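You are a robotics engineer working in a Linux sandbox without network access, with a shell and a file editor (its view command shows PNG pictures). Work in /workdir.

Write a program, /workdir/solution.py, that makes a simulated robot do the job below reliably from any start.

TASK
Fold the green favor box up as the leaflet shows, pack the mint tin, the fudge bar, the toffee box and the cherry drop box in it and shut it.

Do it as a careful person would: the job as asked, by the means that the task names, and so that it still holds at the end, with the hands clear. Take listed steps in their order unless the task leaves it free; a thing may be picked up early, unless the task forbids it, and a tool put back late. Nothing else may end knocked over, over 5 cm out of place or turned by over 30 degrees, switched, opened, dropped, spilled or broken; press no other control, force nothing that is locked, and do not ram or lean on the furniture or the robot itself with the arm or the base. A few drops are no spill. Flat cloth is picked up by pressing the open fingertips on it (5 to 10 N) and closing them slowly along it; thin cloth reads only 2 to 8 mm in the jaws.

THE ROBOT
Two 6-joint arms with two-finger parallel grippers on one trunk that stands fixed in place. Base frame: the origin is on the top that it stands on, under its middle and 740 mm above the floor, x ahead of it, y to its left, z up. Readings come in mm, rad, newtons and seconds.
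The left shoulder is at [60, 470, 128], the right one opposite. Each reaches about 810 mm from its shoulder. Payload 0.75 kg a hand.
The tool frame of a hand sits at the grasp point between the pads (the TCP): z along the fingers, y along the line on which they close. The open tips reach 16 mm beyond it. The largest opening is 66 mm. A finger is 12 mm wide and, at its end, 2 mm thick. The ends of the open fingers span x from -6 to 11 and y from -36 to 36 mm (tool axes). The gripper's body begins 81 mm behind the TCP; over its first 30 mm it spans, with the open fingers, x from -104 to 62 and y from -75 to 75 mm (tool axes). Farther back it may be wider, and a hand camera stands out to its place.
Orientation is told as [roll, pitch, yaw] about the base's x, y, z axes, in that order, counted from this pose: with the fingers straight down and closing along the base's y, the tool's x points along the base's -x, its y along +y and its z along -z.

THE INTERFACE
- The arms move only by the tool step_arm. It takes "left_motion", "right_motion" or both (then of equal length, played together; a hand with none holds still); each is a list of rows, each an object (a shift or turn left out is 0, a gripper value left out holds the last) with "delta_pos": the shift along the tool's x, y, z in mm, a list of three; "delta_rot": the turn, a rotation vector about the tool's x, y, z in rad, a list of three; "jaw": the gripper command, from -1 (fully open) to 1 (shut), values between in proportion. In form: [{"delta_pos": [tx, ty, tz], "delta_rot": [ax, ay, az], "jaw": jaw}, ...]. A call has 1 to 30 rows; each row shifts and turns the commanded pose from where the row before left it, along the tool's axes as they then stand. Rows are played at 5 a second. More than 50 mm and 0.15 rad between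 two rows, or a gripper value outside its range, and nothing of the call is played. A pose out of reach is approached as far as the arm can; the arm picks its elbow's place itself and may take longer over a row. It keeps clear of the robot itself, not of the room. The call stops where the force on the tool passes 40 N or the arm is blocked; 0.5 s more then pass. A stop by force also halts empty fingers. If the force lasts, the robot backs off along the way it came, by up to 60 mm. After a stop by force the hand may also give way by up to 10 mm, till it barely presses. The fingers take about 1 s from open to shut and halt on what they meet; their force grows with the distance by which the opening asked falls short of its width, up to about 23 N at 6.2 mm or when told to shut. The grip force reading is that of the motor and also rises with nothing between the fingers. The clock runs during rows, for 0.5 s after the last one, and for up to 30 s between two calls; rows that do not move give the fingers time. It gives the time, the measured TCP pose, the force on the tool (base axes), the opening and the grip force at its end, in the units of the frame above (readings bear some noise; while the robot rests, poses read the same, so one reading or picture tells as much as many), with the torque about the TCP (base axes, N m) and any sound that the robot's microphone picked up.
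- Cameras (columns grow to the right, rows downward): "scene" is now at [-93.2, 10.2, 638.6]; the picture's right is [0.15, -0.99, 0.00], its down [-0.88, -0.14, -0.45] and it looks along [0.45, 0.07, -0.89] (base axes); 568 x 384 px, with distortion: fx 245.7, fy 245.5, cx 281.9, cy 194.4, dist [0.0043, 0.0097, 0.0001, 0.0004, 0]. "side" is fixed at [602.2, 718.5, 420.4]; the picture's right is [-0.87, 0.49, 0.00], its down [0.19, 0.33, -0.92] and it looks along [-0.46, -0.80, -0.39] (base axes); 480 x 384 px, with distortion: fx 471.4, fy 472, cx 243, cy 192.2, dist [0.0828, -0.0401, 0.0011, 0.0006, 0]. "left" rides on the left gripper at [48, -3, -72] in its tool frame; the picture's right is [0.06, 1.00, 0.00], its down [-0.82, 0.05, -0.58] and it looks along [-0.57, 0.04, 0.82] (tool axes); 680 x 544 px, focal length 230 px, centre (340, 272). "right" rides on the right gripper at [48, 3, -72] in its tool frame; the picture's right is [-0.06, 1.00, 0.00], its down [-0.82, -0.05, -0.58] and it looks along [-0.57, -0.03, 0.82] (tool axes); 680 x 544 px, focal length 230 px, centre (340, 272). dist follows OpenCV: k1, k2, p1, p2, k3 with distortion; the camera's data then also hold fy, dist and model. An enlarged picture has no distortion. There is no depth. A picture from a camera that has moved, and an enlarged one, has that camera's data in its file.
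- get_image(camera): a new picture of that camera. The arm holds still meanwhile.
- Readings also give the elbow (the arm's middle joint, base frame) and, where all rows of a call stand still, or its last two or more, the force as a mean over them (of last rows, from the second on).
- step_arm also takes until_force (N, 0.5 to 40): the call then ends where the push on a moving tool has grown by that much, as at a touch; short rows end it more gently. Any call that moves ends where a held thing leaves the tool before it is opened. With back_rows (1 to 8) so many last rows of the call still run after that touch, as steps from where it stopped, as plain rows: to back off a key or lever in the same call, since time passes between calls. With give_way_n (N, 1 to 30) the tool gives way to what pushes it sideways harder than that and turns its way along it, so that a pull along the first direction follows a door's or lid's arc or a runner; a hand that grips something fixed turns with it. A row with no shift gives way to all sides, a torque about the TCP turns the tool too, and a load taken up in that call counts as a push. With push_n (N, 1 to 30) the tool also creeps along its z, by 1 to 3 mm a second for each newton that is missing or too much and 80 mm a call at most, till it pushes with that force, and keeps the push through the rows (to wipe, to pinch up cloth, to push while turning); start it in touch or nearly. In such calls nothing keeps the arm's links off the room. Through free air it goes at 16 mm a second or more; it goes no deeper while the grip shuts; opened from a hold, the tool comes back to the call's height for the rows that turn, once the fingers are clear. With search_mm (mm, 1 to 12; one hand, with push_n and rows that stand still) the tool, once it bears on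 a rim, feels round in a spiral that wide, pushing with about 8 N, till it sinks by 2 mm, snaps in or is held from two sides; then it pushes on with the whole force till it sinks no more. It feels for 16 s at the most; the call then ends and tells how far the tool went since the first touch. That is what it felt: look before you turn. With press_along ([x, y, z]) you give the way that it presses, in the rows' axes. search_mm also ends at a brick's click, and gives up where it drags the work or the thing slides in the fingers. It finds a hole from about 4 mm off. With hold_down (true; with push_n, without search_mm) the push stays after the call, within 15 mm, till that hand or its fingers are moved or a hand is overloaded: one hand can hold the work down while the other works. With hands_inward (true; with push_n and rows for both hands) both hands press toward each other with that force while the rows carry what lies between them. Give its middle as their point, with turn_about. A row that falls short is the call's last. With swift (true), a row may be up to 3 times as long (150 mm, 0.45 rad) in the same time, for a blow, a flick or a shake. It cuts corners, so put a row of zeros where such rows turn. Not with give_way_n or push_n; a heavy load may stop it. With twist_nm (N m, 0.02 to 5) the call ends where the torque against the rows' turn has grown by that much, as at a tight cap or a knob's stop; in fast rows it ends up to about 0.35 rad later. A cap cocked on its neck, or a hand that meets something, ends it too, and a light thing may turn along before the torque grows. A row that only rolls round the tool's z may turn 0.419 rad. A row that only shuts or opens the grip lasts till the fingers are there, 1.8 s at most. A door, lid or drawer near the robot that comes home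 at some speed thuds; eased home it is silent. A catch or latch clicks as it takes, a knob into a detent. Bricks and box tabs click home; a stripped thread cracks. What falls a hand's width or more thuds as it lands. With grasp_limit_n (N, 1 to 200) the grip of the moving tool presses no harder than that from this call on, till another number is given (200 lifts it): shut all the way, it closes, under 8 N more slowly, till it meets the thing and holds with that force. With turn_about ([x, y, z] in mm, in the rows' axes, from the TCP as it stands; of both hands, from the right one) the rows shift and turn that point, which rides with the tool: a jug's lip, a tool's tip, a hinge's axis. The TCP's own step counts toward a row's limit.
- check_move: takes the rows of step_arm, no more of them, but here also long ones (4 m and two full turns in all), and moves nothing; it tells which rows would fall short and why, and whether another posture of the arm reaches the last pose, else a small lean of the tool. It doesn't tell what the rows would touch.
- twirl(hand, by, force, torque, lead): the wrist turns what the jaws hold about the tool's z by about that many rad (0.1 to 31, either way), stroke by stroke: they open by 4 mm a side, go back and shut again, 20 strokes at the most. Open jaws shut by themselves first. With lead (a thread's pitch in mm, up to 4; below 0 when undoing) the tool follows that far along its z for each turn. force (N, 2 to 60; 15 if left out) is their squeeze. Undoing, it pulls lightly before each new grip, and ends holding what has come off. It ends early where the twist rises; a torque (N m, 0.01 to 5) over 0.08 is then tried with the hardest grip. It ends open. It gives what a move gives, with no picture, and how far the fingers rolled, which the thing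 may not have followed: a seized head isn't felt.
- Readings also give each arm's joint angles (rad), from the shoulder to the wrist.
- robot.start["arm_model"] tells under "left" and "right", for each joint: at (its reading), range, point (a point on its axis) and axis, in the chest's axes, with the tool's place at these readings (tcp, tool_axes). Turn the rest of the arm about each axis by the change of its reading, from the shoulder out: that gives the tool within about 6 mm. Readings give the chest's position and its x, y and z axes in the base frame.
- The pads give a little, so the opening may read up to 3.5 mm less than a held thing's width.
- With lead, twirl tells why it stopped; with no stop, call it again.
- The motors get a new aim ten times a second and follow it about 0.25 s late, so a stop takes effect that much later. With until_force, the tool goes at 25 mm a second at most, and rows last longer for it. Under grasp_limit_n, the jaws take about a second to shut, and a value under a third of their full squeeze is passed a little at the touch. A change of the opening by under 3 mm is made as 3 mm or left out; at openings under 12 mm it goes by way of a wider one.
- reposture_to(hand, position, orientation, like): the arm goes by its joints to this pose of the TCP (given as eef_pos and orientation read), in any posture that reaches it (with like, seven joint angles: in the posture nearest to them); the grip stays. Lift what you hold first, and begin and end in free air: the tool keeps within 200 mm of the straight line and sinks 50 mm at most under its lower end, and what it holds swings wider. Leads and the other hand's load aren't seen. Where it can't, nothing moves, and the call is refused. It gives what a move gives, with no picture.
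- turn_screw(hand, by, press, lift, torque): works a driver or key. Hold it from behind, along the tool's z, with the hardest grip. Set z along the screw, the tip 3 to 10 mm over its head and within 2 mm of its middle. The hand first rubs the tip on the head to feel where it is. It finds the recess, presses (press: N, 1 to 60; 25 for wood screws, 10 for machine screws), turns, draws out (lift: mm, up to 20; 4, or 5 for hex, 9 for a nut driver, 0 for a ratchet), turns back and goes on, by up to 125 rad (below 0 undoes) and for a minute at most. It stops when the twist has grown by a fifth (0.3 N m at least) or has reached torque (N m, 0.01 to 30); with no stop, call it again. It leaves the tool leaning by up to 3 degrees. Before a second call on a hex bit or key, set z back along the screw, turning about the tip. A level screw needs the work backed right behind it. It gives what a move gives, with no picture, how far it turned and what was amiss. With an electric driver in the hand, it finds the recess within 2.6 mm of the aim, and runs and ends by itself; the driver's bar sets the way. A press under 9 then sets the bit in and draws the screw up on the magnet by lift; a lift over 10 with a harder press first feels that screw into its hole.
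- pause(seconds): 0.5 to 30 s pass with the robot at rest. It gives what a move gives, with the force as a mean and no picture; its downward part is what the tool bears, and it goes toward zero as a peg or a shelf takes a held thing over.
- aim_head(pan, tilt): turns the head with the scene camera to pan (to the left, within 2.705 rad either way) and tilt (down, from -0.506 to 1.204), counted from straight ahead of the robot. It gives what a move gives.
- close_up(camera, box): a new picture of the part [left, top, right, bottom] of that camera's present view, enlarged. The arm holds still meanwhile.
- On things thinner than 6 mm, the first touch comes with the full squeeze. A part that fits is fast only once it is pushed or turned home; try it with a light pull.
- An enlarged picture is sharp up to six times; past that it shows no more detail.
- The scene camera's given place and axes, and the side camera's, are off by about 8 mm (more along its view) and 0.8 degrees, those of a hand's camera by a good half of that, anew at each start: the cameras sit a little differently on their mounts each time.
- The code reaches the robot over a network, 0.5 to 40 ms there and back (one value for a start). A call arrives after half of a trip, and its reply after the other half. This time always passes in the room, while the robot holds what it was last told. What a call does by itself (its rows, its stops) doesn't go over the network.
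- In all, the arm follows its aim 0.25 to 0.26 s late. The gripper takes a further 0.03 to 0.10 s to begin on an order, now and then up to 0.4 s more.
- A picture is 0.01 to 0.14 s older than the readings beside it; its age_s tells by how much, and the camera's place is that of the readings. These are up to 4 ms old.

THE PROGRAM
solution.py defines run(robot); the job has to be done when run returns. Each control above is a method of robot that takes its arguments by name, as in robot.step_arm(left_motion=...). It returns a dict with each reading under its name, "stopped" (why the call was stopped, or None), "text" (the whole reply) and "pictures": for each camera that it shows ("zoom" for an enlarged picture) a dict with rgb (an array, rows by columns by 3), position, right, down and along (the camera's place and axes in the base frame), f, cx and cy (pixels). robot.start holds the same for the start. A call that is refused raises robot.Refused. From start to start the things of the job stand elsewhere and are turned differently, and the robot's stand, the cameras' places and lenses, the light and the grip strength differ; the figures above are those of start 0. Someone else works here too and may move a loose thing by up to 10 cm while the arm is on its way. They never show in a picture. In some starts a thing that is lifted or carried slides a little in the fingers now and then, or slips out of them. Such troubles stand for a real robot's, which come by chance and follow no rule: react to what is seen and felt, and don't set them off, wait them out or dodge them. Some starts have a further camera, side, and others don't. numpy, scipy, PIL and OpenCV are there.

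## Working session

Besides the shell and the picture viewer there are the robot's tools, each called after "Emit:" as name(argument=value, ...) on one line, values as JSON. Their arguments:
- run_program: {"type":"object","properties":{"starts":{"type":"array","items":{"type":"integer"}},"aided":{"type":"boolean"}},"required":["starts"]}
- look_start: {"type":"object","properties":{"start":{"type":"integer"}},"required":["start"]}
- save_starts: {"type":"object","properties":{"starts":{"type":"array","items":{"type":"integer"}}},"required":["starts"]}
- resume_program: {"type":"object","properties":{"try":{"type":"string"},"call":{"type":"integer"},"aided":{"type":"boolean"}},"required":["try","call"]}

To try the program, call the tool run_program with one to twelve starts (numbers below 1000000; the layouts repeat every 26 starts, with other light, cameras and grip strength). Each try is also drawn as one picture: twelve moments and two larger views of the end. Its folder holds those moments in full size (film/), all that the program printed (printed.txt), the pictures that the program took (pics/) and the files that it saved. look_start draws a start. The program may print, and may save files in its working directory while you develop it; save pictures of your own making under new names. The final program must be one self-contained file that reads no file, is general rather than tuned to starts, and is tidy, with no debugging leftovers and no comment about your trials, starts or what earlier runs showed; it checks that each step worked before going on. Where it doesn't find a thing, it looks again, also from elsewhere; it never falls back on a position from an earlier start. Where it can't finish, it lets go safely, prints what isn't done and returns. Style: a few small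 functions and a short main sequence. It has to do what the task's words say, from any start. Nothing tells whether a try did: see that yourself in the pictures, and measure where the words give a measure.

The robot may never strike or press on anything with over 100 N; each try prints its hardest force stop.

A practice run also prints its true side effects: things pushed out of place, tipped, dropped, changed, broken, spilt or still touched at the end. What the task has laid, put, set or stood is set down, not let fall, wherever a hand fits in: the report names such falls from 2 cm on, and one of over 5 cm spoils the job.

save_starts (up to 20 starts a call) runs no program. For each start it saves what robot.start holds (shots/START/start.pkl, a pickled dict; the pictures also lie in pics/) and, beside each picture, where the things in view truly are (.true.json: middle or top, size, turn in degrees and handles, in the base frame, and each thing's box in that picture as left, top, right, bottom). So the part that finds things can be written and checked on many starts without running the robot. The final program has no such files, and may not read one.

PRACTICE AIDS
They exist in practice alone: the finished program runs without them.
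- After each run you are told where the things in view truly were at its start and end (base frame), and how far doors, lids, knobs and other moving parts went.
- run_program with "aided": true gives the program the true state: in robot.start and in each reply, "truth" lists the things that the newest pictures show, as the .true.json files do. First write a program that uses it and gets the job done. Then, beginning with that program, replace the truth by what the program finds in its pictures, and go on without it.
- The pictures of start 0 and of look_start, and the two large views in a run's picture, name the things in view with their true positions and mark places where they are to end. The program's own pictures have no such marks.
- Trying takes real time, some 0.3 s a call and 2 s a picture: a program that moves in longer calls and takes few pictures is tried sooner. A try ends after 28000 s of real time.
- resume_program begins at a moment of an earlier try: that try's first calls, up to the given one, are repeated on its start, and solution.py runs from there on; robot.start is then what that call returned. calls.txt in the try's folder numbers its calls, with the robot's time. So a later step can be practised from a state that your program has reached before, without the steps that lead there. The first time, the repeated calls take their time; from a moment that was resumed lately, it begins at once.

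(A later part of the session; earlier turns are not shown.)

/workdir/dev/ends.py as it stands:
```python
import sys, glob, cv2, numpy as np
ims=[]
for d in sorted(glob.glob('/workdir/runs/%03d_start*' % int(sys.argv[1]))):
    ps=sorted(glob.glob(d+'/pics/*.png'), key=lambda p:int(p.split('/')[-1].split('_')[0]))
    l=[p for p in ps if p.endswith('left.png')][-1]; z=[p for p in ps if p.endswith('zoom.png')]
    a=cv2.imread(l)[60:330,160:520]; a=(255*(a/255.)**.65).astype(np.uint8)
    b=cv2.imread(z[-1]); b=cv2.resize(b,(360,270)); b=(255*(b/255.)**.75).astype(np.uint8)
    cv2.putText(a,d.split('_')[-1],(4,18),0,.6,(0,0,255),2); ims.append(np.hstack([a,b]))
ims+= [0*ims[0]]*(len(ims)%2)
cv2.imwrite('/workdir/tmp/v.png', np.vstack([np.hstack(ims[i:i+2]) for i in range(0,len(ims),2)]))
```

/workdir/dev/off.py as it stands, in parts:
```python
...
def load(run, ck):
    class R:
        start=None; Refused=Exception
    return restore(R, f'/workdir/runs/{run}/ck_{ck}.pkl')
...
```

```bash
cd /workdir; python3 dev/ends.py 075; for r in 073_start45 075_start46 075_start56 075_start59 075_start65; do echo == $r; grep -n -i -B3 -A1 "stop\|left the" runs/$r/calls.txt | cut -c1-160 | head -14; done; python3 - <<'E'
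import pickle
t = pickle.load(open('runs/075_start59/trace.pkl','rb'))
print(type(t), len(t)); x = t[5] if isinstance(t, list) else t
print(type(x), (list(x.keys()) if isinstance(x, dict) else [str(e)[:200] for e in x]))
E
```

```text
== 073_start45
== 075_start46
== 075_start56
== 075_start59
== 075_start65Traceback (most recent call last):
  File "<stdin>", line 2, in <module>
FileNotFoundError: [Errno 2] No such file or directory: 'runs/075_start59/trace.pkl'
```

View /workdir/tmp/v.png

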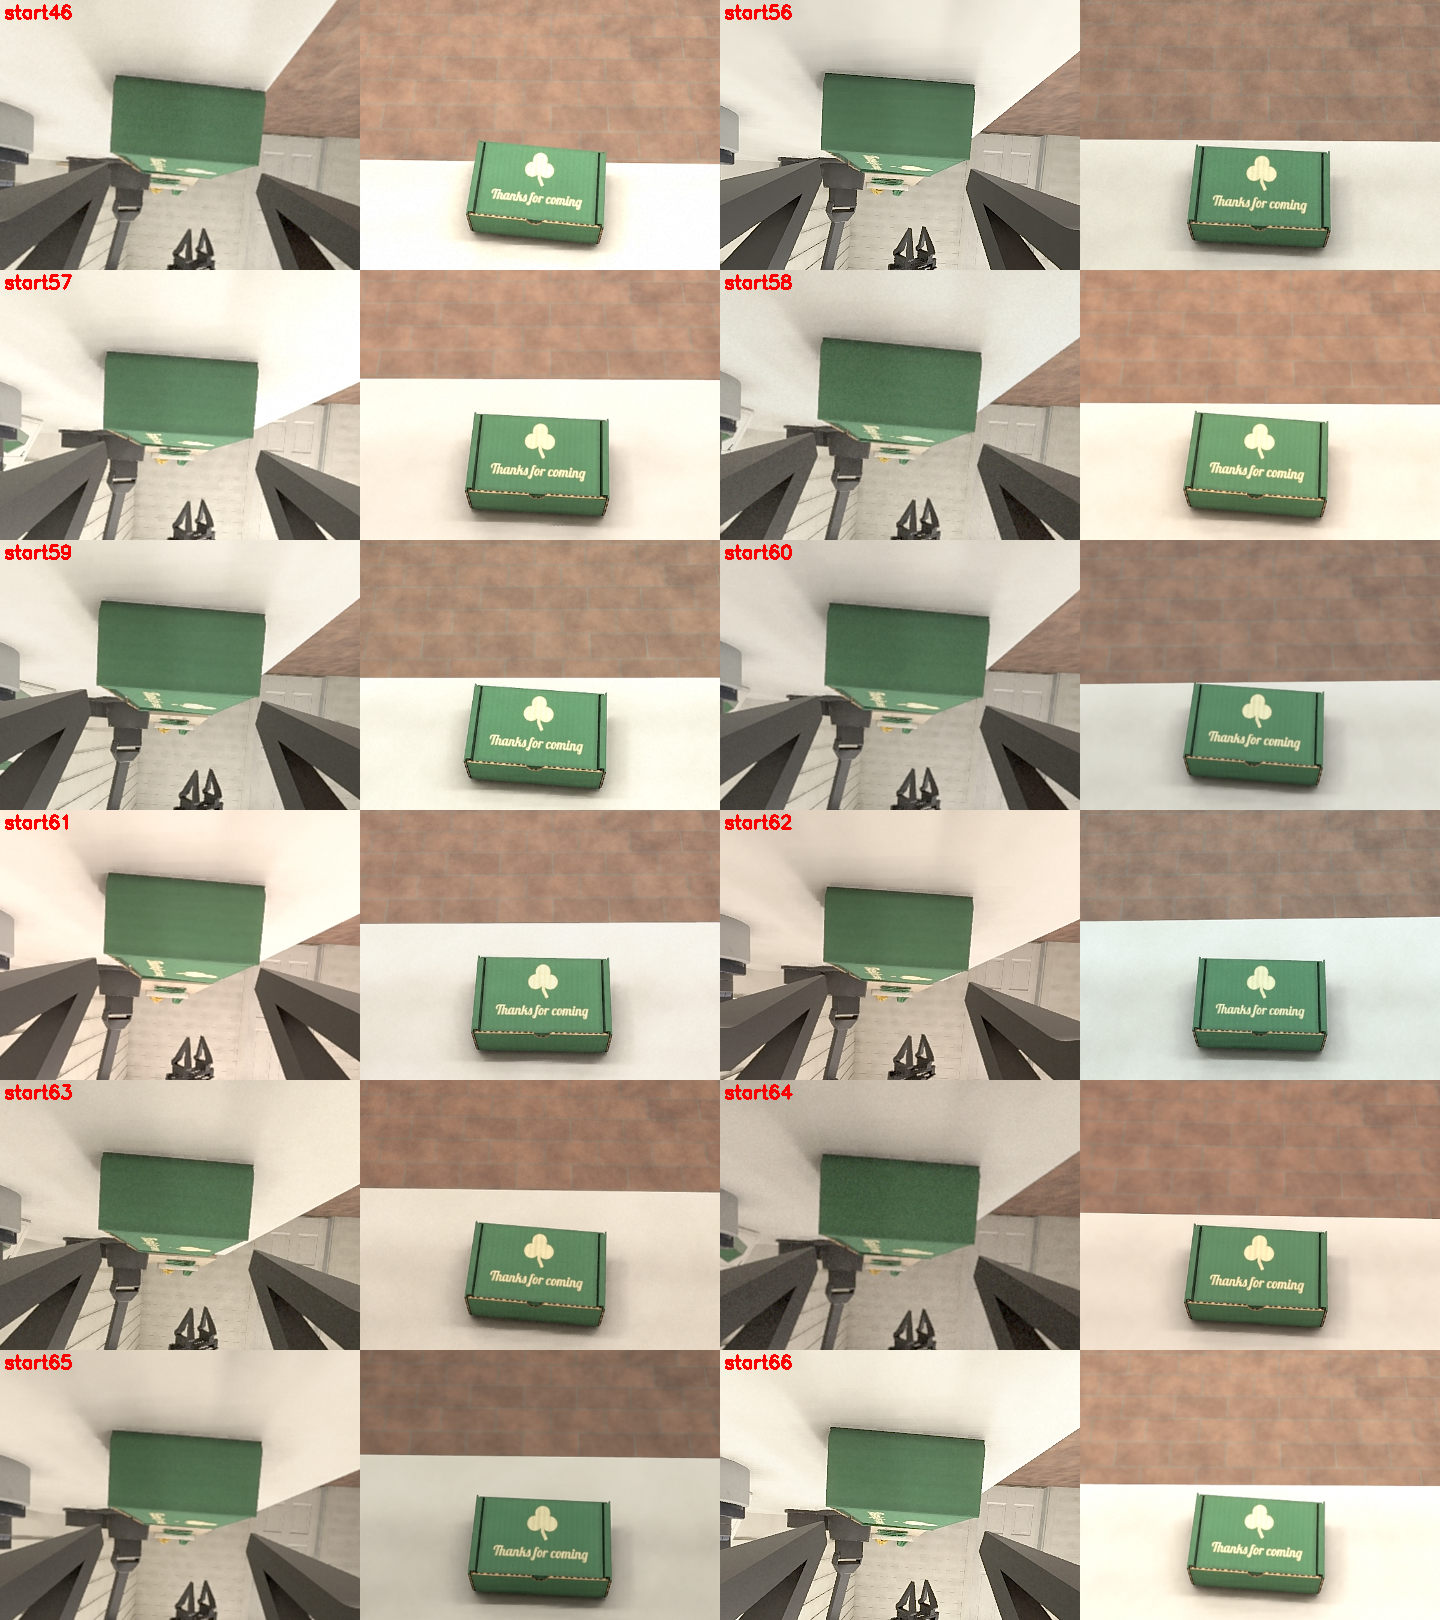

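```bash
cd /workdir; python3 - <<'E'
import glob, cv2, numpy as np
rows = []
for r in '073_start45 075_start46 075_start56 075_start59 075_start65'.split():
    ps = sorted(glob.glob(f'runs/{r}/pics/*.png'), key=lambda p: int(p.split('/')[-1].split('_')[0]))
    kinds = ''.join(p.split('_')[-1][0] for p in ps)
    print(r, kinds)
    import re
    for m in re.finditer(r'z(ll|rr)zz', kinds[20:]):
        k = m.start() + 20
        ims = [cv2.resize(cv2.imread(p), (230, 184)) for p in (ps[k - 1], ps[k], ps[k + 2], *ps[k + 3:k + 7])]
        cv2.putText(ims[0], r[4:] + ' ' + ps[k].split('/')[-1][:3], (4, 18), 0, .6, (0, 0, 255), 2); rows.append(np.hstack(ims))
cv2.imwrite('tmp/v.png', np.vstack(rows)); print(len(rows))
E
```

```text
073_start45 slrssslrlrlrlrlrlrzszzrrrlllzzzzzzzzzzzzzzzzrrrzzzzrrrzzzzlllzzzzllzzzzlllzzzl
075_start46 slrssslrlrlrlrlrlrzszzrrrzzzzzzzzzzzzzzzzzzzzzzzrrrzzzzrzzzzrrrzzzzllzzzzlllzzzzlzzzzlllzzzl
075_start56 slrssslrlrlrlrlrlrzszzrrzzrrrlllzzzzzzzzzzzzzzzzzrrrzzzzrrrzzzzlllzzzzlzzzzlllzzzl
075_start59 slrssslrlrlrlrlrlrzszzrrrlllzzzzzzzzzzzzzzzzrzzzzrrrzzzzrrrzzzzlllzzzzlzzzzllzzzzlllzzzl
075_start65 slrssslrlrlrlrlrlrzszzlrlrllllllzzlrzzzzzzzzzzzzzzzrzzzzrrrzzzzlrlrrrrzzzzllzzzzlzzzzlllzzzzlllzzzl
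5
```

View /workdir/tmp/v.png

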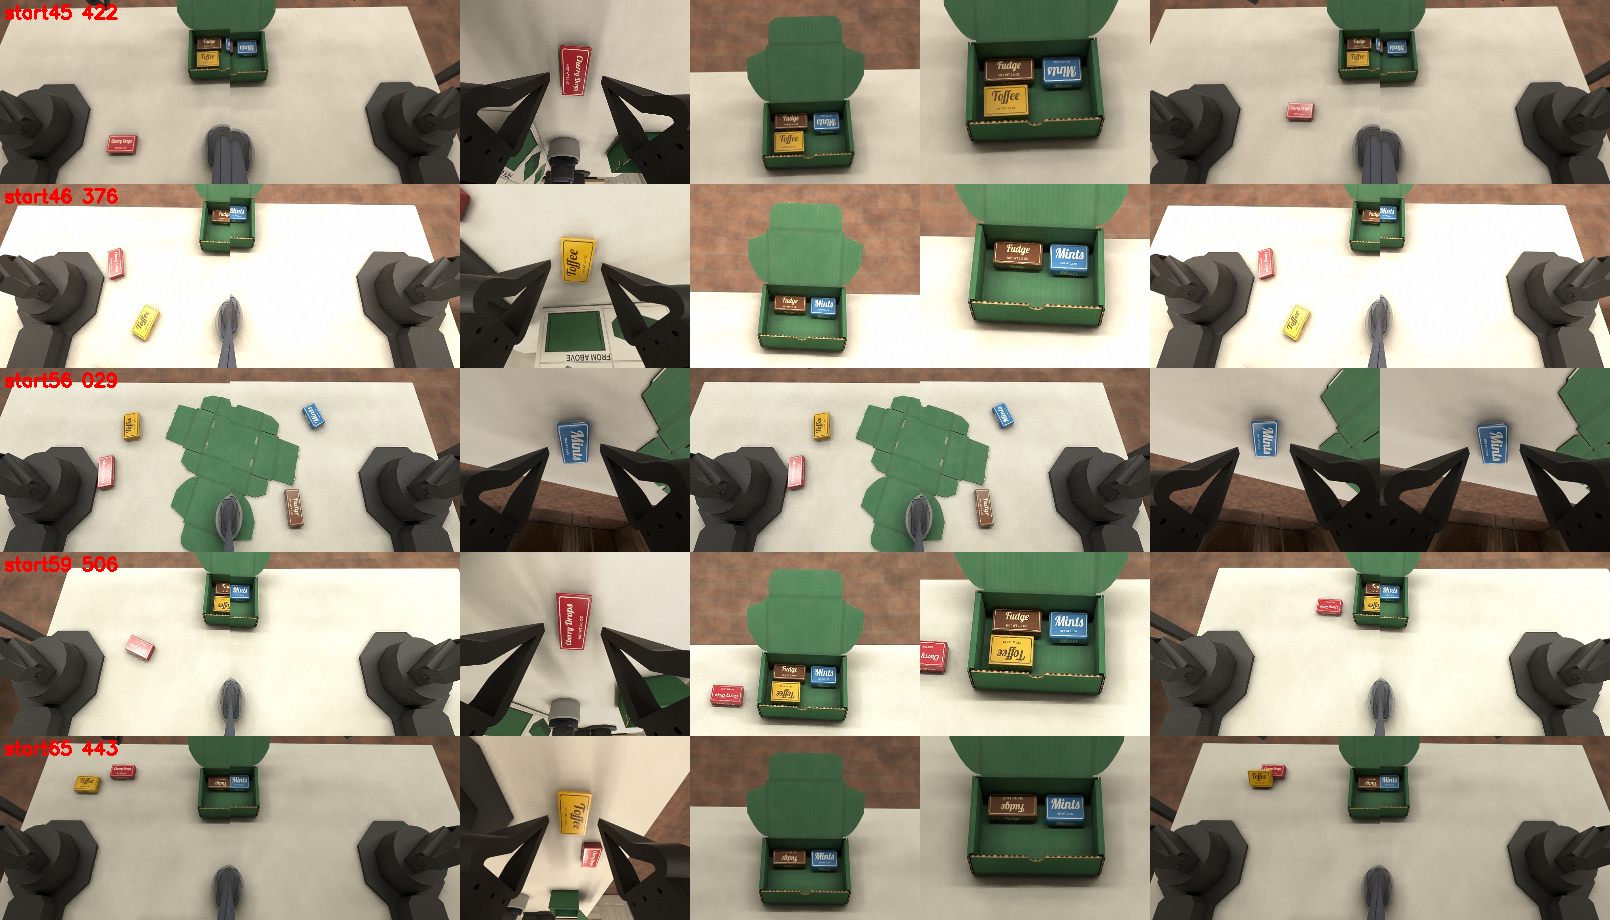

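Emit:
run_program(starts=[67,68,69,70,71,72,73,74,75,76,77,78])

```text
start 67: the program ran to its end; ended at 841 s after 569 calls; force stops 0; side effects: none; picture: runs/076_start67/film.png
truly, at the start (base frame, mm): green favor box middle [195.0, -5.0, 2.0], turned 80.0 degrees; mint tin middle [272.0, -215.0, 9.0], turned 153.0 degrees; green favor box inside top [192.0, -4.0, 3.0], turned 80.0 degrees; fudge bar middle [155.0, -314.0, 9.0], turned 8.0 degrees; toffee box middle [312.0, 154.0, 9.0], turned 130.0 degrees; cherry drop box middle [275.0, 250.0, 9.0], turned 166.0 degrees; green favor box left front ear middle [255.0, -130.0, 2.0], turned to -0.0 degrees (shut 90.0, open 0.0); green favor box right front ear middle [292.0, 94.0, 2.0], turned to -0.0 degrees (shut 90.0, open 0.0); green favor box front wall middle [275.0, -18.0, 2.0], turned to 0.0 degrees (shut 90.0, open 0.0); green favor box left outer wall middle [176.0, -123.0, 2.0], turned to -0.0 degrees (shut 90.0, open 0.0); green favor box left wall top middle [171.0, -153.0, 2.0], turned to -0.0 degrees (shut 90.0, open 0.0); green favor box left inner wall middle [166.0, -181.0, 2.0], turned to -0.0 degrees (shut 90.0, open 0.0); green favor box right inner wall middle [225.0, 172.0, 2.0], turned to 0.0 degrees (shut 90.0, open 0.0); green favor box right wall top middle [220.0, 143.0, 2.0], turned to 0.0 degrees (shut 90.0, open 0.0); green favor box right outer wall middle [215.0, 114.0, 2.0], turned to -0.0 degrees (shut 90.0, open 0.0); green favor box left back ear middle [99.0, -104.0, 2.0], turned to 0.0 degrees (shut 90.0, open 0.0)
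truly, at the end (base frame, mm): green favor box middle [244.0, 3.0, 2.0], turned -94.0 degrees; mint tin middle [273.0, -45.0, 12.0], turned 86.0 degrees; green favor box inside top [248.0, 3.0, 3.0], turned -94.0 degrees; fudge bar middle [282.0, 37.0, 12.0], turned 86.0 degrees; toffee box middle [238.0, 47.0, 12.0], turned 86.0 degrees; cherry drop box middle [229.0, -34.0, 12.0], turned -94.0 degrees; green favor box left wall top middle [251.0, 93.0, 55.0], turned to 84.7 degrees (shut 90.0, open 0.0); green favor box right wall top middle [238.0, -87.0, 55.0], turned to 90.1 degrees (shut 90.0, open 0.0); green favor box left outer wall middle [251.0, 96.0, 28.0], turned to 89.5 degrees (shut 90.0, open 0.0); green favor box left back ear middle [280.0, 91.0, 26.0], turned to 89.5 degrees (shut 90.0, open 0.0); green favor box left inner wall middle [250.0, 89.0, 29.0], turned to 94.5 degrees (shut 90.0, open 0.0); green favor box left lid wing middle [250.0, 85.0, 34.0], turned to 88.7 degrees (shut 90.0, open 0.0); green favor box right back ear middle [268.0, -89.0, 26.0], turned to 89.5 degrees (shut 90.0, open 0.0); green favor box right outer wall middle [238.0, -90.0, 28.0], turned to 89.5 degrees (shut 90.0, open 0.0); green favor box left front ear middle [220.0, 95.0, 27.0], turned to 89.5 degrees (shut 90.0, open 0.0); green favor box right inner wall middle [238.0, -83.0, 29.0], turned to 89.1 degrees (shut 90.0, open 0.0)
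truly, parts that move: green favor box left front ear turns from 90 (shut) to 0 (open) degrees: -0 at the start, -36.7 to 152.3 on the way, 89.5 at the end; green favor box right front ear turns from 90 (shut) to 0 (open) degrees: -0 at the start, -36.7 to 154.3 on the way, 89.5 at the end; green favor box front wall turns from 90 (shut) to 0 (open) degrees: 0 at the start, 0 to 148.8 on the way, 89 at the end; green favor box left outer wall turns from 90 (shut) to 0 (open) degrees: -0 at the start, -0 to 90.5 on the way, 89.5 at the end; green favor box left wall top turns from 90 (shut) to 0 (open) degrees: -0 at the start, -0 to 98.2 on the way, 84.7 at the end; green favor box left inner wall turns from 90 (shut) to 0 (open) degrees: -0 at the start, -0 to 109.8 on the way, 94.5 at the end; green favor box right inner wall turns from 90 (shut) to 0 (open) degrees: 0 at the start, 0 to 100.6 on the way, 89.1 at the end; green favor box right wall top turns from 90 (shut) to 0 (open) degrees: 0 at the start, 0 to 97.9 on the way, 90.1 at the end
Trouble: the fudge bar had to be drawn clear first
The box is folded, packed and shut.

start 68: the program ran to its end; ended at 611 s after 469 calls; force stops 0; side effects: none; picture: runs/076_start68/film.png
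truly, at the start (base frame, mm): green favor box middle [208.0, -30.0, 2.0], turned 90.0 degrees; mint tin middle [233.0, -315.0, 9.0], turned -48.0 degrees; green favor box inside top [204.0, -30.0, 3.0], turned 90.0 degrees; fudge bar middle [142.0, -334.0, 9.0], turned -105.0 degrees; toffee box middle [117.0, 328.0, 9.0], turned -106.0 degrees; cherry drop box middle [78.0, 213.0, 9.0], turned -122.0 degrees; green favor box right front ear middle [287.0, 84.0, 2.0], turned to -0.0 degrees (shut 90.0, open 0.0); green favor box right wall top middle [207.0, 120.0, 2.0], turned to 0.0 degrees (shut 90.0, open 0.0); green favor box right outer wall middle [208.0, 90.0, 2.0], turned to -0.0 degrees (shut 90.0, open 0.0); green favor box right inner wall middle [207.0, 149.0, 2.0], turned to 0.0 degrees (shut 90.0, open 0.0); green favor box front wall middle [289.0, -29.0, 2.0], turned to 0.0 degrees (shut 90.0, open 0.0); green favor box left front ear middle [288.0, -143.0, 2.0], turned to -0.0 degrees (shut 90.0, open 0.0); green favor box left inner wall middle [210.0, -209.0, 2.0], turned to 0.0 degrees (shut 90.0, open 0.0); green favor box left wall top middle [209.0, -180.0, 2.0], turned to 0.0 degrees (shut 90.0, open 0.0); green favor box left outer wall middle [209.0, -150.0, 2.0], turned to -0.0 degrees (shut 90.0, open 0.0); green favor box right back ear middle [128.0, 83.0, 2.0], turned to 0.0 degrees (shut 90.0, open 0.0)
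truly, at the end (base frame, mm): green favor box middle [232.0, 4.0, 2.0], turned -89.0 degrees; mint tin middle [265.0, -39.0, 12.0], turned -89.0 degrees; green favor box inside top [236.0, 4.0, 3.0], turned -89.0 degrees; fudge bar middle [120.0, -407.0, 9.0], turned -104.0 degrees; toffee box middle [117.0, 328.0, 9.0], turned -106.0 degrees; cherry drop box middle [15.0, 234.0, 9.0], turned -89.0 degrees; green favor box right lid wing middle [325.0, -96.0, 93.0], turned to -0.9 degrees (shut 90.0, open 0.0); green favor box left lid wing middle [323.0, 106.0, 93.0], turned to 0.2 degrees (shut 90.0, open 0.0); green favor box right wall top middle [234.0, -86.0, 55.0], turned to 90.5 degrees (shut 90.0, open 0.0); green favor box left wall top middle [231.0, 94.0, 55.0], turned to 88.4 degrees (shut 90.0, open 0.0); green favor box right back ear middle [264.0, -86.0, 27.0], turned to 89.5 degrees (shut 90.0, open 0.0); green favor box left back ear middle [262.0, 94.0, 27.0], turned to 89.5 degrees (shut 90.0, open 0.0); green favor box right outer wall middle [234.0, -90.0, 28.0], turned to 89.5 degrees (shut 90.0, open 0.0); green favor box left outer wall middle [231.0, 97.0, 28.0], turned to 89.5 degrees (shut 90.0, open 0.0); green favor box right inner wall middle [234.0, -82.0, 28.0], turned to 88.8 degrees (shut 90.0, open 0.0); green favor box left inner wall middle [231.0, 90.0, 29.0], turned to 90.9 degrees (shut 90.0, open 0.0)
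truly, parts that move: green favor box right front ear turns from 90 (shut) to 0 (open) degrees: -0 at the start, -41 to 155.9 on the way, 89.5 at the end; green favor box right wall top turns from 90 (shut) to 0 (open) degrees: 0 at the start, 0 to 98.3 on the way, 90.5 at the end; green favor box right outer wall turns from 90 (shut) to 0 (open) degrees: -0 at the start, -0 to 90.5 on the way, 89.5 at the end; green favor box right inner wall turns from 90 (shut) to 0 (open) degrees: 0 at the start, 0 to 101.6 on the way, 88.8 at the end; green favor box front wall turns from 90 (shut) to 0 (open) degrees: 0 at the start, 0 to 149.9 on the way, 89.4 at the end; green favor box left front ear turns from 90 (shut) to 0 (open) degrees: -0 at the start, -41 to 155.5 on the way, 89.5 at the end; green favor box left inner wall turns from 90 (shut) to 0 (open) degrees: 0 at the start, 0 to 109.2 on the way, 90.9 at the end; green favor box left wall top turns from 90 (shut) to 0 (open) degrees: 0 at the start, 0 to 98.6 on the way, 88.4 at the end
Trouble: the fudge bar had to be drawn clear first
Trouble: the fudge bar lies out of reach
Trouble: the fudge bar lies out of reach
Trouble: the fudge bar lies out of reach
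Trouble: the fudge bar lies out of reach
Trouble: the fudge bar lies out of reach
Trouble: the fudge bar lies out of reach
Stopped: no success in 7 tries. Not done: pack the fudge bar; pack the toffee box; pack the cherry drop box; shut the lid

start 69: the program ran to its end; ended at 808 s after 540 calls; force stops 0; side effects: none; picture: runs/076_start69/film.png
truly, at the start (base frame, mm): green favor box middle [273.0, -3.0, 2.0], turned 61.0 degrees; mint tin middle [213.0, -304.0, 9.0], turned -89.0 degrees; green favor box inside top [270.0, -1.0, 3.0], turned 61.0 degrees; fudge bar middle [79.0, -283.0, 9.0], turned -53.0 degrees; toffee box middle [243.0, 235.0, 9.0], turned -169.0 degrees; cherry drop box middle [35.0, 307.0, 9.0], turned -125.0 degrees; green favor box left front ear middle [286.0, -141.0, 2.0], turned to -0.0 degrees (shut 90.0, open 0.0); green favor box right wall top middle [346.0, 127.0, 2.0], turned to 0.0 degrees (shut 90.0, open 0.0); green favor box right outer wall middle [332.0, 101.0, 2.0], turned to -0.0 degrees (shut 90.0, open 0.0); green favor box right inner wall middle [361.0, 153.0, 2.0], turned to 0.0 degrees (shut 90.0, open 0.0); green favor box right back ear middle [260.0, 134.0, 2.0], turned to 0.0 degrees (shut 90.0, open 0.0); green favor box right front ear middle [398.0, 57.0, 2.0], turned to -0.0 degrees (shut 90.0, open 0.0); green favor box front wall middle [343.0, -42.0, 2.0], turned to 0.0 degrees (shut 90.0, open 0.0); green favor box left wall top middle [200.0, -134.0, 2.0], turned to 0.0 degrees (shut 90.0, open 0.0); green favor box left outer wall middle [214.0, -108.0, 2.0], turned to -0.0 degrees (shut 90.0, open 0.0); green favor box back wall middle [203.0, 36.0, 2.0], turned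 to -0.0 degrees (shut 90.0, open 0.0)
truly, at the end (base frame, mm): green favor box middle [244.0, 3.0, 2.0], turned -93.0 degrees; mint tin middle [274.0, -43.0, 12.0], turned -93.0 degrees; green favor box inside top [248.0, 3.0, 3.0], turned -93.0 degrees; fudge bar middle [281.0, 38.0, 12.0], turned -93.0 degrees; toffee box middle [238.0, 46.0, 12.0], turned -92.0 degrees; cherry drop box middle [231.0, -34.0, 12.0], turned -93.0 degrees; green favor box left wall top middle [249.0, 93.0, 55.0], turned to 89.5 degrees (shut 90.0, open 0.0); green favor box right wall top middle [240.0, -87.0, 55.0], turned to 88.4 degrees (shut 90.0, open 0.0); green favor box left outer wall middle [249.0, 96.0, 28.0], turned to 89.5 degrees (shut 90.0, open 0.0); green favor box left back ear middle [279.0, 92.0, 26.0], turned to 89.5 degrees (shut 90.0, open 0.0); green favor box right back ear middle [270.0, -88.0, 26.0], turned to 89.5 degrees (shut 90.0, open 0.0); green favor box left inner wall middle [249.0, 89.0, 29.0], turned to 89.7 degrees (shut 90.0, open 0.0); green favor box right outer wall middle [240.0, -90.0, 28.0], turned to 89.5 degrees (shut 90.0, open 0.0); green favor box left lid wing middle [248.0, 85.0, 33.0], turned to 88.8 degrees (shut 90.0, open 0.0); green favor box left front ear middle [218.0, 95.0, 27.0], turned to 89.5 degrees (shut 90.0, open 0.0); green favor box right inner wall middle [240.0, -83.0, 29.0], turned to 90.8 degrees (shut 90.0, open 0.0)
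truly, parts that move: green favor box left front ear turns from 90 (shut) to 0 (open) degrees: -0 at the start, -32.4 to 152.8 on the way, 89.5 at the end; green favor box right wall top turns from 90 (shut) to 0 (open) degrees: 0 at the start, 0 to 99.2 on the way, 88.4 at the end; green favor box right outer wall turns from 90 (shut) to 0 (open) degrees: -0 at the start, -0 to 90.5 on the way, 89.5 at the end; green favor box right inner wall turns from 90 (shut) to 0 (open) degrees: 0 at the start, 0 to 110 on the way, 90.8 at the end; green favor box right back ear turns from 90 (shut) to 0 (open) degrees: 0 at the start, -71.4 to 153.9 on the way, 89.5 at the end; green favor box right front ear turns from 90 (shut) to 0 (open) degrees: -0 at the start, -32.4 to 154.7 on the way, 89.5 at the end; green favor box front wall turns from 90 (shut) to 0 (open) degrees: 0 at the start, 0 to 147.9 on the way, 89 at the end; green favor box left wall top turns from 90 (shut) to 0 (open) degrees: 0 at the start, 0 to 98.9 on the way, 89.5 at the end
Trouble: the cherry drop box had to be drawn clear first
The box is folded, packed and shut.

start 70: the program ran to its end; ended at 797 s after 550 calls; force stops 0; side effects: none; picture: runs/076_start70/film.png
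truly, at the start (base frame, mm): green favor box middle [190.0, 52.0, 2.0], turned 119.0 degrees; mint tin middle [116.0, -332.0, 9.0], turned -158.0 degrees; green favor box inside top [186.0, 50.0, 3.0], turned 119.0 degrees; fudge bar middle [81.0, -240.0, 9.0], turned 50.0 degrees; toffee box middle [259.0, 279.0, 9.0], turned 176.0 degrees; cherry drop box middle [133.0, 328.0, 9.0], turned 146.0 degrees; green favor box left inner wall middle [277.0, -104.0, 2.0], turned to 0.0 degrees (shut 90.0, open 0.0); green favor box left front ear middle [314.0, -8.0, 2.0], turned to -0.0 degrees (shut 90.0, open 0.0); green favor box left wall top middle [263.0, -79.0, 2.0], turned to 0.0 degrees (shut 90.0, open 0.0); green favor box left outer wall middle [248.0, -53.0, 2.0], turned to -0.0 degrees (shut 90.0, open 0.0); green favor box left back ear middle [176.0, -86.0, 2.0], turned to 0.0 degrees (shut 90.0, open 0.0); green favor box front wall middle [260.0, 91.0, 2.0], turned to 0.0 degrees (shut 90.0, open 0.0); green favor box back wall middle [119.0, 13.0, 2.0], turned to -0.0 degrees (shut 90.0, open 0.0); green favor box left lid wing middle [99.0, -115.0, 2.0], turned to 0.0 degrees (shut 90.0, open 0.0); green favor box right front ear middle [204.0, 190.0, 2.0], turned to -0.0 degrees (shut 90.0, open 0.0); green favor box lid middle [51.0, -26.0, 2.0], turned to -0.0 degrees (shut 90.0, open 0.0)
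truly, at the end (base frame, mm): green favor box middle [242.0, -1.0, 2.0], turned -93.0 degrees; mint tin middle [271.0, -47.0, 12.0], turned -93.0 degrees; green favor box inside top [246.0, -1.0, 3.0], turned -93.0 degrees; fudge bar middle [278.0, 36.0, 12.0], turned 87.0 degrees; toffee box middle [235.0, 39.0, 12.0], turned 88.0 degrees; cherry drop box middle [229.0, -40.0, 12.0], turned 87.0 degrees; green favor box left wall top middle [246.0, 89.0, 54.0], turned to 91.2 degrees (shut 90.0, open 0.0); green favor box right wall top middle [237.0, -91.0, 55.0], turned to 90.2 degrees (shut 90.0, open 0.0); green favor box left outer wall middle [246.0, 92.0, 28.0], turned to 89.5 degrees (shut 90.0, open 0.0); green favor box right back ear middle [267.0, -93.0, 26.0], turned to 89.5 degrees (shut 90.0, open 0.0); green favor box right outer wall middle [237.0, -94.0, 28.0], turned to 89.5 degrees (shut 90.0, open 0.0); green favor box left back ear middle [276.0, 88.0, 26.0], turned to 89.5 degrees (shut 90.0, open 0.0); green favor box left inner wall middle [246.0, 85.0, 28.0], turned to 88.0 degrees (shut 90.0, open 0.0); green favor box left lid wing middle [246.0, 81.0, 33.0], turned to 88.8 degrees (shut 90.0, open 0.0); green favor box right inner wall middle [237.0, -87.0, 29.0], turned to 89.0 degrees (shut 90.0, open 0.0); green favor box right lid wing middle [238.0, -83.0, 33.0], turned to 88.8 degrees (shut 90.0, open 0.0)
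truly, parts that move: green favor box left inner wall turns from 90 (shut) to 0 (open) degrees: 0 at the start, 0 to 100.5 on the way, 88 at the end; green favor box left front ear turns from 90 (shut) to 0 (open) degrees: -0 at the start, -39.8 to 153.1 on the way, 89.5 at the end; green favor box left wall top turns from 90 (shut) to 0 (open) degrees: 0 at the start, 0 to 99.2 on the way, 91.2 at the end; green favor box left outer wall turns from 90 (shut) to 0 (open) degrees: -0 at the start, -0 to 90.5 on the way, 89.5 at the end; green favor box left back ear turns from 90 (shut) to 0 (open) degrees: 0 at the start, -40.9 to 150.3 on the way, 89.5 at the end; green favor box front wall turns from 90 (shut) to 0 (open) degrees: 0 at the start, 0 to 149.6 on the way, 89.1 at the end; green favor box back wall turns from 90 (shut) to 0 (open) degrees: -0 at the start, -0.4 to 159.1 on the way, 91.3 at the end; green favor box left lid wing turns from 90 (shut) to 0 (open) degrees: 0 at the start, 0 to 111.1 on the way, 88.8 at the end
Trouble: the cherry drop box had to be drawn clear first
Trouble: the toffee box is not where it was
Trouble: the mint tin had to be drawn clear first
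The box is folded, packed and shut.

start 71: the program ran to its end; ended at 752 s after 475 calls; force stops 0; side effects: none; picture: runs/076_start71/film.png
truly, at the start (base frame, mm): green favor box middle [246.0, 55.0, 2.0], turned 97.0 degrees; mint tin middle [312.0, -305.0, 9.0], turned 10.0 degrees; green favor box inside top [242.0, 54.0, 3.0], turned 97.0 degrees; fudge bar middle [221.0, -240.0, 9.0], turned -165.0 degrees; toffee box middle [316.0, 339.0, 9.0], turned 43.0 degrees; cherry drop box middle [86.0, 256.0, 9.0], turned -15.0 degrees; green favor box left front ear middle [339.0, -48.0, 2.0], turned to -0.0 degrees (shut 90.0, open 0.0); green favor box right front ear middle [311.0, 177.0, 2.0], turned to -0.0 degrees (shut 90.0, open 0.0); green favor box left inner wall middle [268.0, -123.0, 2.0], turned to 0.0 degrees (shut 90.0, open 0.0); green favor box left wall top middle [265.0, -94.0, 2.0], turned to 0.0 degrees (shut 90.0, open 0.0); green favor box left outer wall middle [261.0, -64.0, 2.0], turned to -0.0 degrees (shut 90.0, open 0.0); green favor box front wall middle [326.0, 65.0, 2.0], turned to 0.0 degrees (shut 90.0, open 0.0); green favor box right outer wall middle [231.0, 174.0, 2.0], turned to -0.0 degrees (shut 90.0, open 0.0); green favor box right wall top middle [227.0, 203.0, 2.0], turned to 0.0 degrees (shut 90.0, open 0.0); green favor box right inner wall middle [224.0, 232.0, 2.0], turned to 0.0 degrees (shut 90.0, open 0.0); green favor box left back ear middle [182.0, -68.0, 2.0], turned to 0.0 degrees (shut 90.0, open 0.0)
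truly, at the end (base frame, mm): green favor box middle [239.0, -2.0, 2.0], turned -92.0 degrees; mint tin middle [269.0, -49.0, 12.0], turned 88.0 degrees; green favor box inside top [243.0, -2.0, 3.0], turned -92.0 degrees; fudge bar middle [275.0, 33.0, 12.0], turned -92.0 degrees; toffee box middle [232.0, 41.0, 12.0], turned 88.0 degrees; cherry drop box middle [227.0, -38.0, 12.0], turned -92.0 degrees; green favor box left wall top middle [243.0, 89.0, 54.0], turned to 91.2 degrees (shut 90.0, open 0.0); green favor box right wall top middle [236.0, -92.0, 55.0], turned to 87.1 degrees (shut 90.0, open 0.0); green favor box left outer wall middle [243.0, 92.0, 28.0], turned to 89.5 degrees (shut 90.0, open 0.0); green favor box left back ear middle [273.0, 87.0, 26.0], turned to 89.5 degrees (shut 90.0, open 0.0); green favor box right back ear middle [265.0, -93.0, 26.0], turned to 89.5 degrees (shut 90.0, open 0.0); green favor box right outer wall middle [235.0, -95.0, 28.0], turned to 89.5 degrees (shut 90.0, open 0.0); green favor box left inner wall middle [243.0, 85.0, 28.0], turned to 88.0 degrees (shut 90.0, open 0.0); green favor box left lid wing middle [243.0, 81.0, 33.0], turned to 88.8 degrees (shut 90.0, open 0.0); green favor box left front ear middle [212.0, 90.0, 27.0], turned to 89.5 degrees (shut 90.0, open 0.0); green favor box right inner wall middle [236.0, -88.0, 29.0], turned to 92.1 degrees (shut 90.0, open 0.0)
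truly, parts that move: green favor box left front ear turns from 90 (shut) to 0 (open) degrees: -0 at the start, -20.1 to 156.4 on the way, 89.5 at the end; green favor box right front ear turns from 90 (shut) to 0 (open) degrees: -0 at the start, -20.1 to 154 on the way, 89.5 at the end; green favor box left inner wall turns from 90 (shut) to 0 (open) degrees: 0 at the start, 0 to 110.1 on the way, 88 at the end; green favor box left wall top turns from 90 (shut) to 0 (open) degrees: 0 at the start, 0 to 98.3 on the way, 91.2 at the end; green favor box left outer wall turns from 90 (shut) to 0 (open) degrees: -0 at the start, -0 to 90.5 on the way, 89.5 at the end; green favor box front wall turns from 90 (shut) to 0 (open) degrees: 0 at the start, 0 to 143.4 on the way, 89.2 at the end; green favor box right outer wall turns from 90 (shut) to 0 (open) degrees: -0 at the start, -0 to 90.5 on the way, 89.5 at the end; green favor box right wall top turns from 90 (shut) to 0 (open) degrees: 0 at the start, 0 to 98.6 on the way, 87.1 at the end
The box is folded, packed and shut.

start 72: the program ran to its end; ended at 758 s after 476 calls; force stops 0; side effects: none; picture: runs/076_start72/film.png
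truly, at the start (base frame, mm): green favor box middle [162.0, 11.0, 2.0], turned 81.0 degrees; mint tin middle [122.0, -286.0, 9.0], turned -12.0 degrees; green favor box inside top [158.0, 11.0, 3.0], turned 81.0 degrees; fudge bar middle [245.0, -244.0, 9.0], turned -134.0 degrees; toffee box middle [2.0, 231.0, 9.0], turned -23.0 degrees; cherry drop box middle [134.0, 340.0, 9.0], turned -162.0 degrees; green favor box left front ear middle [222.0, -114.0, 2.0], turned to -0.0 degrees (shut 90.0, open 0.0); green favor box right front ear middle [258.0, 110.0, 2.0], turned to -0.0 degrees (shut 90.0, open 0.0); green favor box front wall middle [241.0, -2.0, 2.0], turned to 0.0 degrees (shut 90.0, open 0.0); green favor box right inner wall middle [190.0, 188.0, 2.0], turned to 0.0 degrees (shut 90.0, open 0.0); green favor box left outer wall middle [143.0, -108.0, 2.0], turned to -0.0 degrees (shut 90.0, open 0.0); green favor box right wall top middle [186.0, 159.0, 2.0], turned to 0.0 degrees (shut 90.0, open 0.0); green favor box left wall top middle [139.0, -137.0, 2.0], turned to 0.0 degrees (shut 90.0, open 0.0); green favor box right outer wall middle [181.0, 129.0, 2.0], turned to -0.0 degrees (shut 90.0, open 0.0); green favor box left inner wall middle [134.0, -166.0, 2.0], turned to 0.0 degrees (shut 90.0, open 0.0); green favor box left back ear middle [66.0, -89.0, 2.0], turned to 0.0 degrees (shut 90.0, open 0.0)
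truly, at the end (base frame, mm): green favor box middle [236.0, 4.0, 2.0], turned -95.0 degrees; mint tin middle [264.0, -42.0, 12.0], turned -95.0 degrees; green favor box inside top [240.0, 4.0, 3.0], turned -95.0 degrees; fudge bar middle [274.0, 38.0, 12.0], turned -95.0 degrees; toffee box middle [230.0, 46.0, 12.0], turned 87.0 degrees; cherry drop box middle [221.0, -32.0, 12.0], turned -95.0 degrees; green favor box left wall top middle [244.0, 94.0, 55.0], turned to 88.8 degrees (shut 90.0, open 0.0); green favor box right wall top middle [228.0, -86.0, 55.0], turned to 87.1 degrees (shut 90.0, open 0.0); green favor box left outer wall middle [244.0, 97.0, 28.0], turned to 89.5 degrees (shut 90.0, open 0.0); green favor box left back ear middle [273.0, 91.0, 26.0], turned to 89.5 degrees (shut 90.0, open 0.0); green favor box left inner wall middle [243.0, 90.0, 29.0], turned to 90.4 degrees (shut 90.0, open 0.0); green favor box right back ear middle [258.0, -88.0, 26.0], turned to 89.5 degrees (shut 90.0, open 0.0); green favor box left lid wing middle [243.0, 86.0, 33.0], turned to 88.8 degrees (shut 90.0, open 0.0); green favor box right outer wall middle [228.0, -89.0, 28.0], turned to 89.5 degrees (shut 90.0, open 0.0); green favor box left front ear middle [213.0, 96.0, 27.0], turned to 89.5 degrees (shut 90.0, open 0.0); green favor box right inner wall middle [228.0, -82.0, 29.0], turned to 92.1 degrees (shut 90.0, open 0.0)
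truly, parts that move: green favor box left front ear turns from 90 (shut) to 0 (open) degrees: -0 at the start, -41.8 to 149.4 on the way, 89.5 at the end; green favor box right front ear turns from 90 (shut) to 0 (open) degrees: -0 at the start, -41.8 to 157.9 on the way, 89.5 at the end; green favor box front wall turns from 90 (shut) to 0 (open) degrees: 0 at the start, 0 to 150.1 on the way, 89.1 at the end; green favor box right inner wall turns from 90 (shut) to 0 (open) degrees: 0 at the start, 0 to 109.1 on the way, 92.1 at the end; green favor box left outer wall turns from 90 (shut) to 0 (open) degrees: -0 at the start, -0 to 90.5 on the way, 89.5 at the end; green favor box right wall top turns from 90 (shut) to 0 (open) degrees: 0 at the start, 0 to 99 on the way, 87.1 at the end; green favor box left wall top turns from 90 (shut) to 0 (open) degrees: 0 at the start, 0 to 98.3 on the way, 88.8 at the end; green favor box right outer wall turns from 90 (shut) to 0 (open) degrees: -0 at the start, -0.1 to 90.5 on the way, 89.5 at the end
Trouble: the cherry drop box had to be drawn clear first
The box is folded, packed and shut.

start 73: the program ran to its end; ended at 916 s after 643 calls; force stops 0; side effects: none; picture: runs/076_start73/film.png
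truly, at the start (base frame, mm): green favor box middle [171.0, -18.0, 2.0], turned 118.0 degrees; mint tin middle [160.0, -354.0, 9.0], turned -51.0 degrees; green favor box inside top [167.0, -20.0, 3.0], turned 118.0 degrees; fudge bar middle [67.0, -242.0, 9.0], turned 9.0 degrees; toffee box middle [97.0, 300.0, 9.0], turned 151.0 degrees; cherry drop box middle [275.0, 328.0, 9.0], turned 121.0 degrees; green favor box left front ear middle [293.0, -82.0, 2.0], turned to -0.0 degrees (shut 90.0, open 0.0); green favor box left inner wall middle [254.0, -177.0, 2.0], turned to 0.0 degrees (shut 90.0, open 0.0); green favor box left wall top middle [240.0, -151.0, 2.0], turned to 0.0 degrees (shut 90.0, open 0.0); green favor box left outer wall middle [226.0, -125.0, 2.0], turned to -0.0 degrees (shut 90.0, open 0.0); green favor box left back ear middle [153.0, -156.0, 2.0], turned to 0.0 degrees (shut 90.0, open 0.0); green favor box front wall middle [242.0, 19.0, 2.0], turned to 0.0 degrees (shut 90.0, open 0.0); green favor box right front ear middle [188.0, 119.0, 2.0], turned to -0.0 degrees (shut 90.0, open 0.0); green favor box back wall middle [99.0, -56.0, 2.0], turned to -0.0 degrees (shut 90.0, open 0.0); green favor box left lid wing middle [75.0, -182.0, 2.0], turned to 0.0 degrees (shut 90.0, open 0.0); green favor box right outer wall middle [115.0, 88.0, 2.0], turned to -0.0 degrees (shut 90.0, open 0.0)
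truly, at the end (base frame, mm): green favor box middle [240.0, 5.0, 2.0], turned -93.0 degrees; mint tin middle [270.0, -38.0, 12.0], turned -93.0 degrees; green favor box inside top [244.0, 5.0, 3.0], turned -93.0 degrees; fudge bar middle [277.0, 40.0, 12.0], turned 87.0 degrees; toffee box middle [233.0, 46.0, 12.0], turned 87.0 degrees; cherry drop box middle [225.0, -34.0, 12.0], turned 88.0 degrees; green favor box left wall top middle [245.0, 95.0, 55.0], turned to 88.6 degrees (shut 90.0, open 0.0); green favor box right wall top middle [236.0, -85.0, 55.0], turned to 89.6 degrees (shut 90.0, open 0.0); green favor box left outer wall middle [245.0, 99.0, 28.0], turned to 89.5 degrees (shut 90.0, open 0.0); green favor box left back ear middle [275.0, 94.0, 26.0], turned to 89.5 degrees (shut 90.0, open 0.0); green favor box left lid wing middle [244.0, 88.0, 35.0], turned to 88.7 degrees (shut 90.0, open 0.0); green favor box left inner wall middle [245.0, 92.0, 29.0], turned to 90.7 degrees (shut 90.0, open 0.0); green favor box right back ear middle [266.0, -86.0, 26.0], turned to 89.5 degrees (shut 90.0, open 0.0); green favor box right outer wall middle [236.0, -88.0, 28.0], turned to 89.5 degrees (shut 90.0, open 0.0); green favor box left front ear middle [214.0, 97.0, 27.0], turned to 89.5 degrees (shut 90.0, open 0.0); green favor box right lid wing middle [235.0, -77.0, 35.0], turned to 88.7 degrees (shut 90.0, open 0.0)
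truly, parts that move: green favor box left front ear turns from 90 (shut) to 0 (open) degrees: -0 at the start, -53.9 to 154.5 on the way, 89.5 at the end; green favor box left inner wall turns from 90 (shut) to 0 (open) degrees: 0 at the start, 0 to 108.8 on the way, 90.7 at the end; green favor box left wall top turns from 90 (shut) to 0 (open) degrees: 0 at the start, 0 to 98.7 on the way, 88.6 at the end; green favor box left outer wall turns from 90 (shut) to 0 (open) degrees: -0 at the start, -0 to 90.5 on the way, 89.5 at the end; green favor box left back ear turns from 90 (shut) to 0 (open) degrees: 0 at the start, -40.1 to 150.6 on the way, 89.5 at the end; green favor box front wall turns from 90 (shut) to 0 (open) degrees: 0 at the start, -0.1 to 153.4 on the way, 89 at the end; green favor box right front ear turns from 90 (shut) to 0 (open) degrees: -0 at the start, -53.9 to 155.5 on the way, 89.5 at the end; green favor box back wall turns from 90 (shut) to 0 (open) degrees: -0 at the start, -0.7 to 159.2 on the way, 91.4 at the end
Trouble: the mint tin had to be drawn clear first
Trouble: the toffee box had to be drawn clear first
Trouble: the fudge bar is not where it was
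Trouble: the fudge bar had to be drawn clear first
The box is folded, packed and shut.

start 74: the program ran to its end; ended at 704 s after 435 calls; force stops 0; side effects: none; picture: runs/076_start74/film.png
truly, at the start (base frame, mm): green favor box middle [155.0, 23.0, 2.0], turned 79.0 degrees; mint tin middle [296.0, -265.0, 9.0], turned 15.0 degrees; green favor box inside top [151.0, 23.0, 3.0], turned 79.0 degrees; fudge bar middle [122.0, -277.0, 9.0], turned 32.0 degrees; toffee box middle [193.0, 320.0, 9.0], turned 40.0 degrees; cherry drop box middle [71.0, 288.0, 9.0], turned 70.0 degrees; green favor box left front ear middle [211.0, -104.0, 2.0], turned to -0.0 degrees (shut 90.0, open 0.0); green favor box right front ear middle [255.0, 119.0, 2.0], turned to -0.0 degrees (shut 90.0, open 0.0); green favor box front wall middle [234.0, 7.0, 2.0], turned to 0.0 degrees (shut 90.0, open 0.0); green favor box right inner wall middle [190.0, 199.0, 2.0], turned to 0.0 degrees (shut 90.0, open 0.0); green favor box right wall top middle [184.0, 170.0, 2.0], turned to 0.0 degrees (shut 90.0, open 0.0); green favor box right outer wall middle [178.0, 140.0, 2.0], turned to -0.0 degrees (shut 90.0, open 0.0); green favor box left outer wall middle [132.0, -95.0, 2.0], turned to -0.0 degrees (shut 90.0, open 0.0); green favor box left wall top middle [127.0, -124.0, 2.0], turned to 0.0 degrees (shut 90.0, open 0.0); green favor box left inner wall middle [121.0, -153.0, 2.0], turned to 0.0 degrees (shut 90.0, open 0.0); green favor box right back ear middle [99.0, 149.0, 2.0], turned to 0.0 degrees (shut 90.0, open 0.0)
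truly, at the end (base frame, mm): green favor box middle [243.0, 0.0, 2.0], turned -93.0 degrees; mint tin middle [273.0, -45.0, 12.0], turned 87.0 degrees; green favor box inside top [247.0, 0.0, 3.0], turned -93.0 degrees; fudge bar middle [280.0, 35.0, 12.0], turned 87.0 degrees; toffee box middle [235.0, 42.0, 12.0], turned 87.0 degrees; cherry drop box middle [230.0, -38.0, 12.0], turned 88.0 degrees; green favor box left wall top middle [248.0, 90.0, 55.0], turned to 88.8 degrees (shut 90.0, open 0.0); green favor box right wall top middle [239.0, -90.0, 55.0], turned to 89.5 degrees (shut 90.0, open 0.0); green favor box left outer wall middle [248.0, 93.0, 28.0], turned to 89.5 degrees (shut 90.0, open 0.0); green favor box left back ear middle [278.0, 89.0, 26.0], turned to 89.5 degrees (shut 90.0, open 0.0); green favor box right back ear middle [269.0, -91.0, 26.0], turned to 89.5 degrees (shut 90.0, open 0.0); green favor box right outer wall middle [239.0, -93.0, 28.0], turned to 89.5 degrees (shut 90.0, open 0.0); green favor box left inner wall middle [248.0, 86.0, 29.0], turned to 90.4 degrees (shut 90.0, open 0.0); green favor box left lid wing middle [247.0, 82.0, 33.0], turned to 88.8 degrees (shut 90.0, open 0.0); green favor box right inner wall middle [239.0, -86.0, 29.0], turned to 89.8 degrees (shut 90.0, open 0.0); green favor box left front ear middle [217.0, 91.0, 27.0], turned to 89.5 degrees (shut 90.0, open 0.0)
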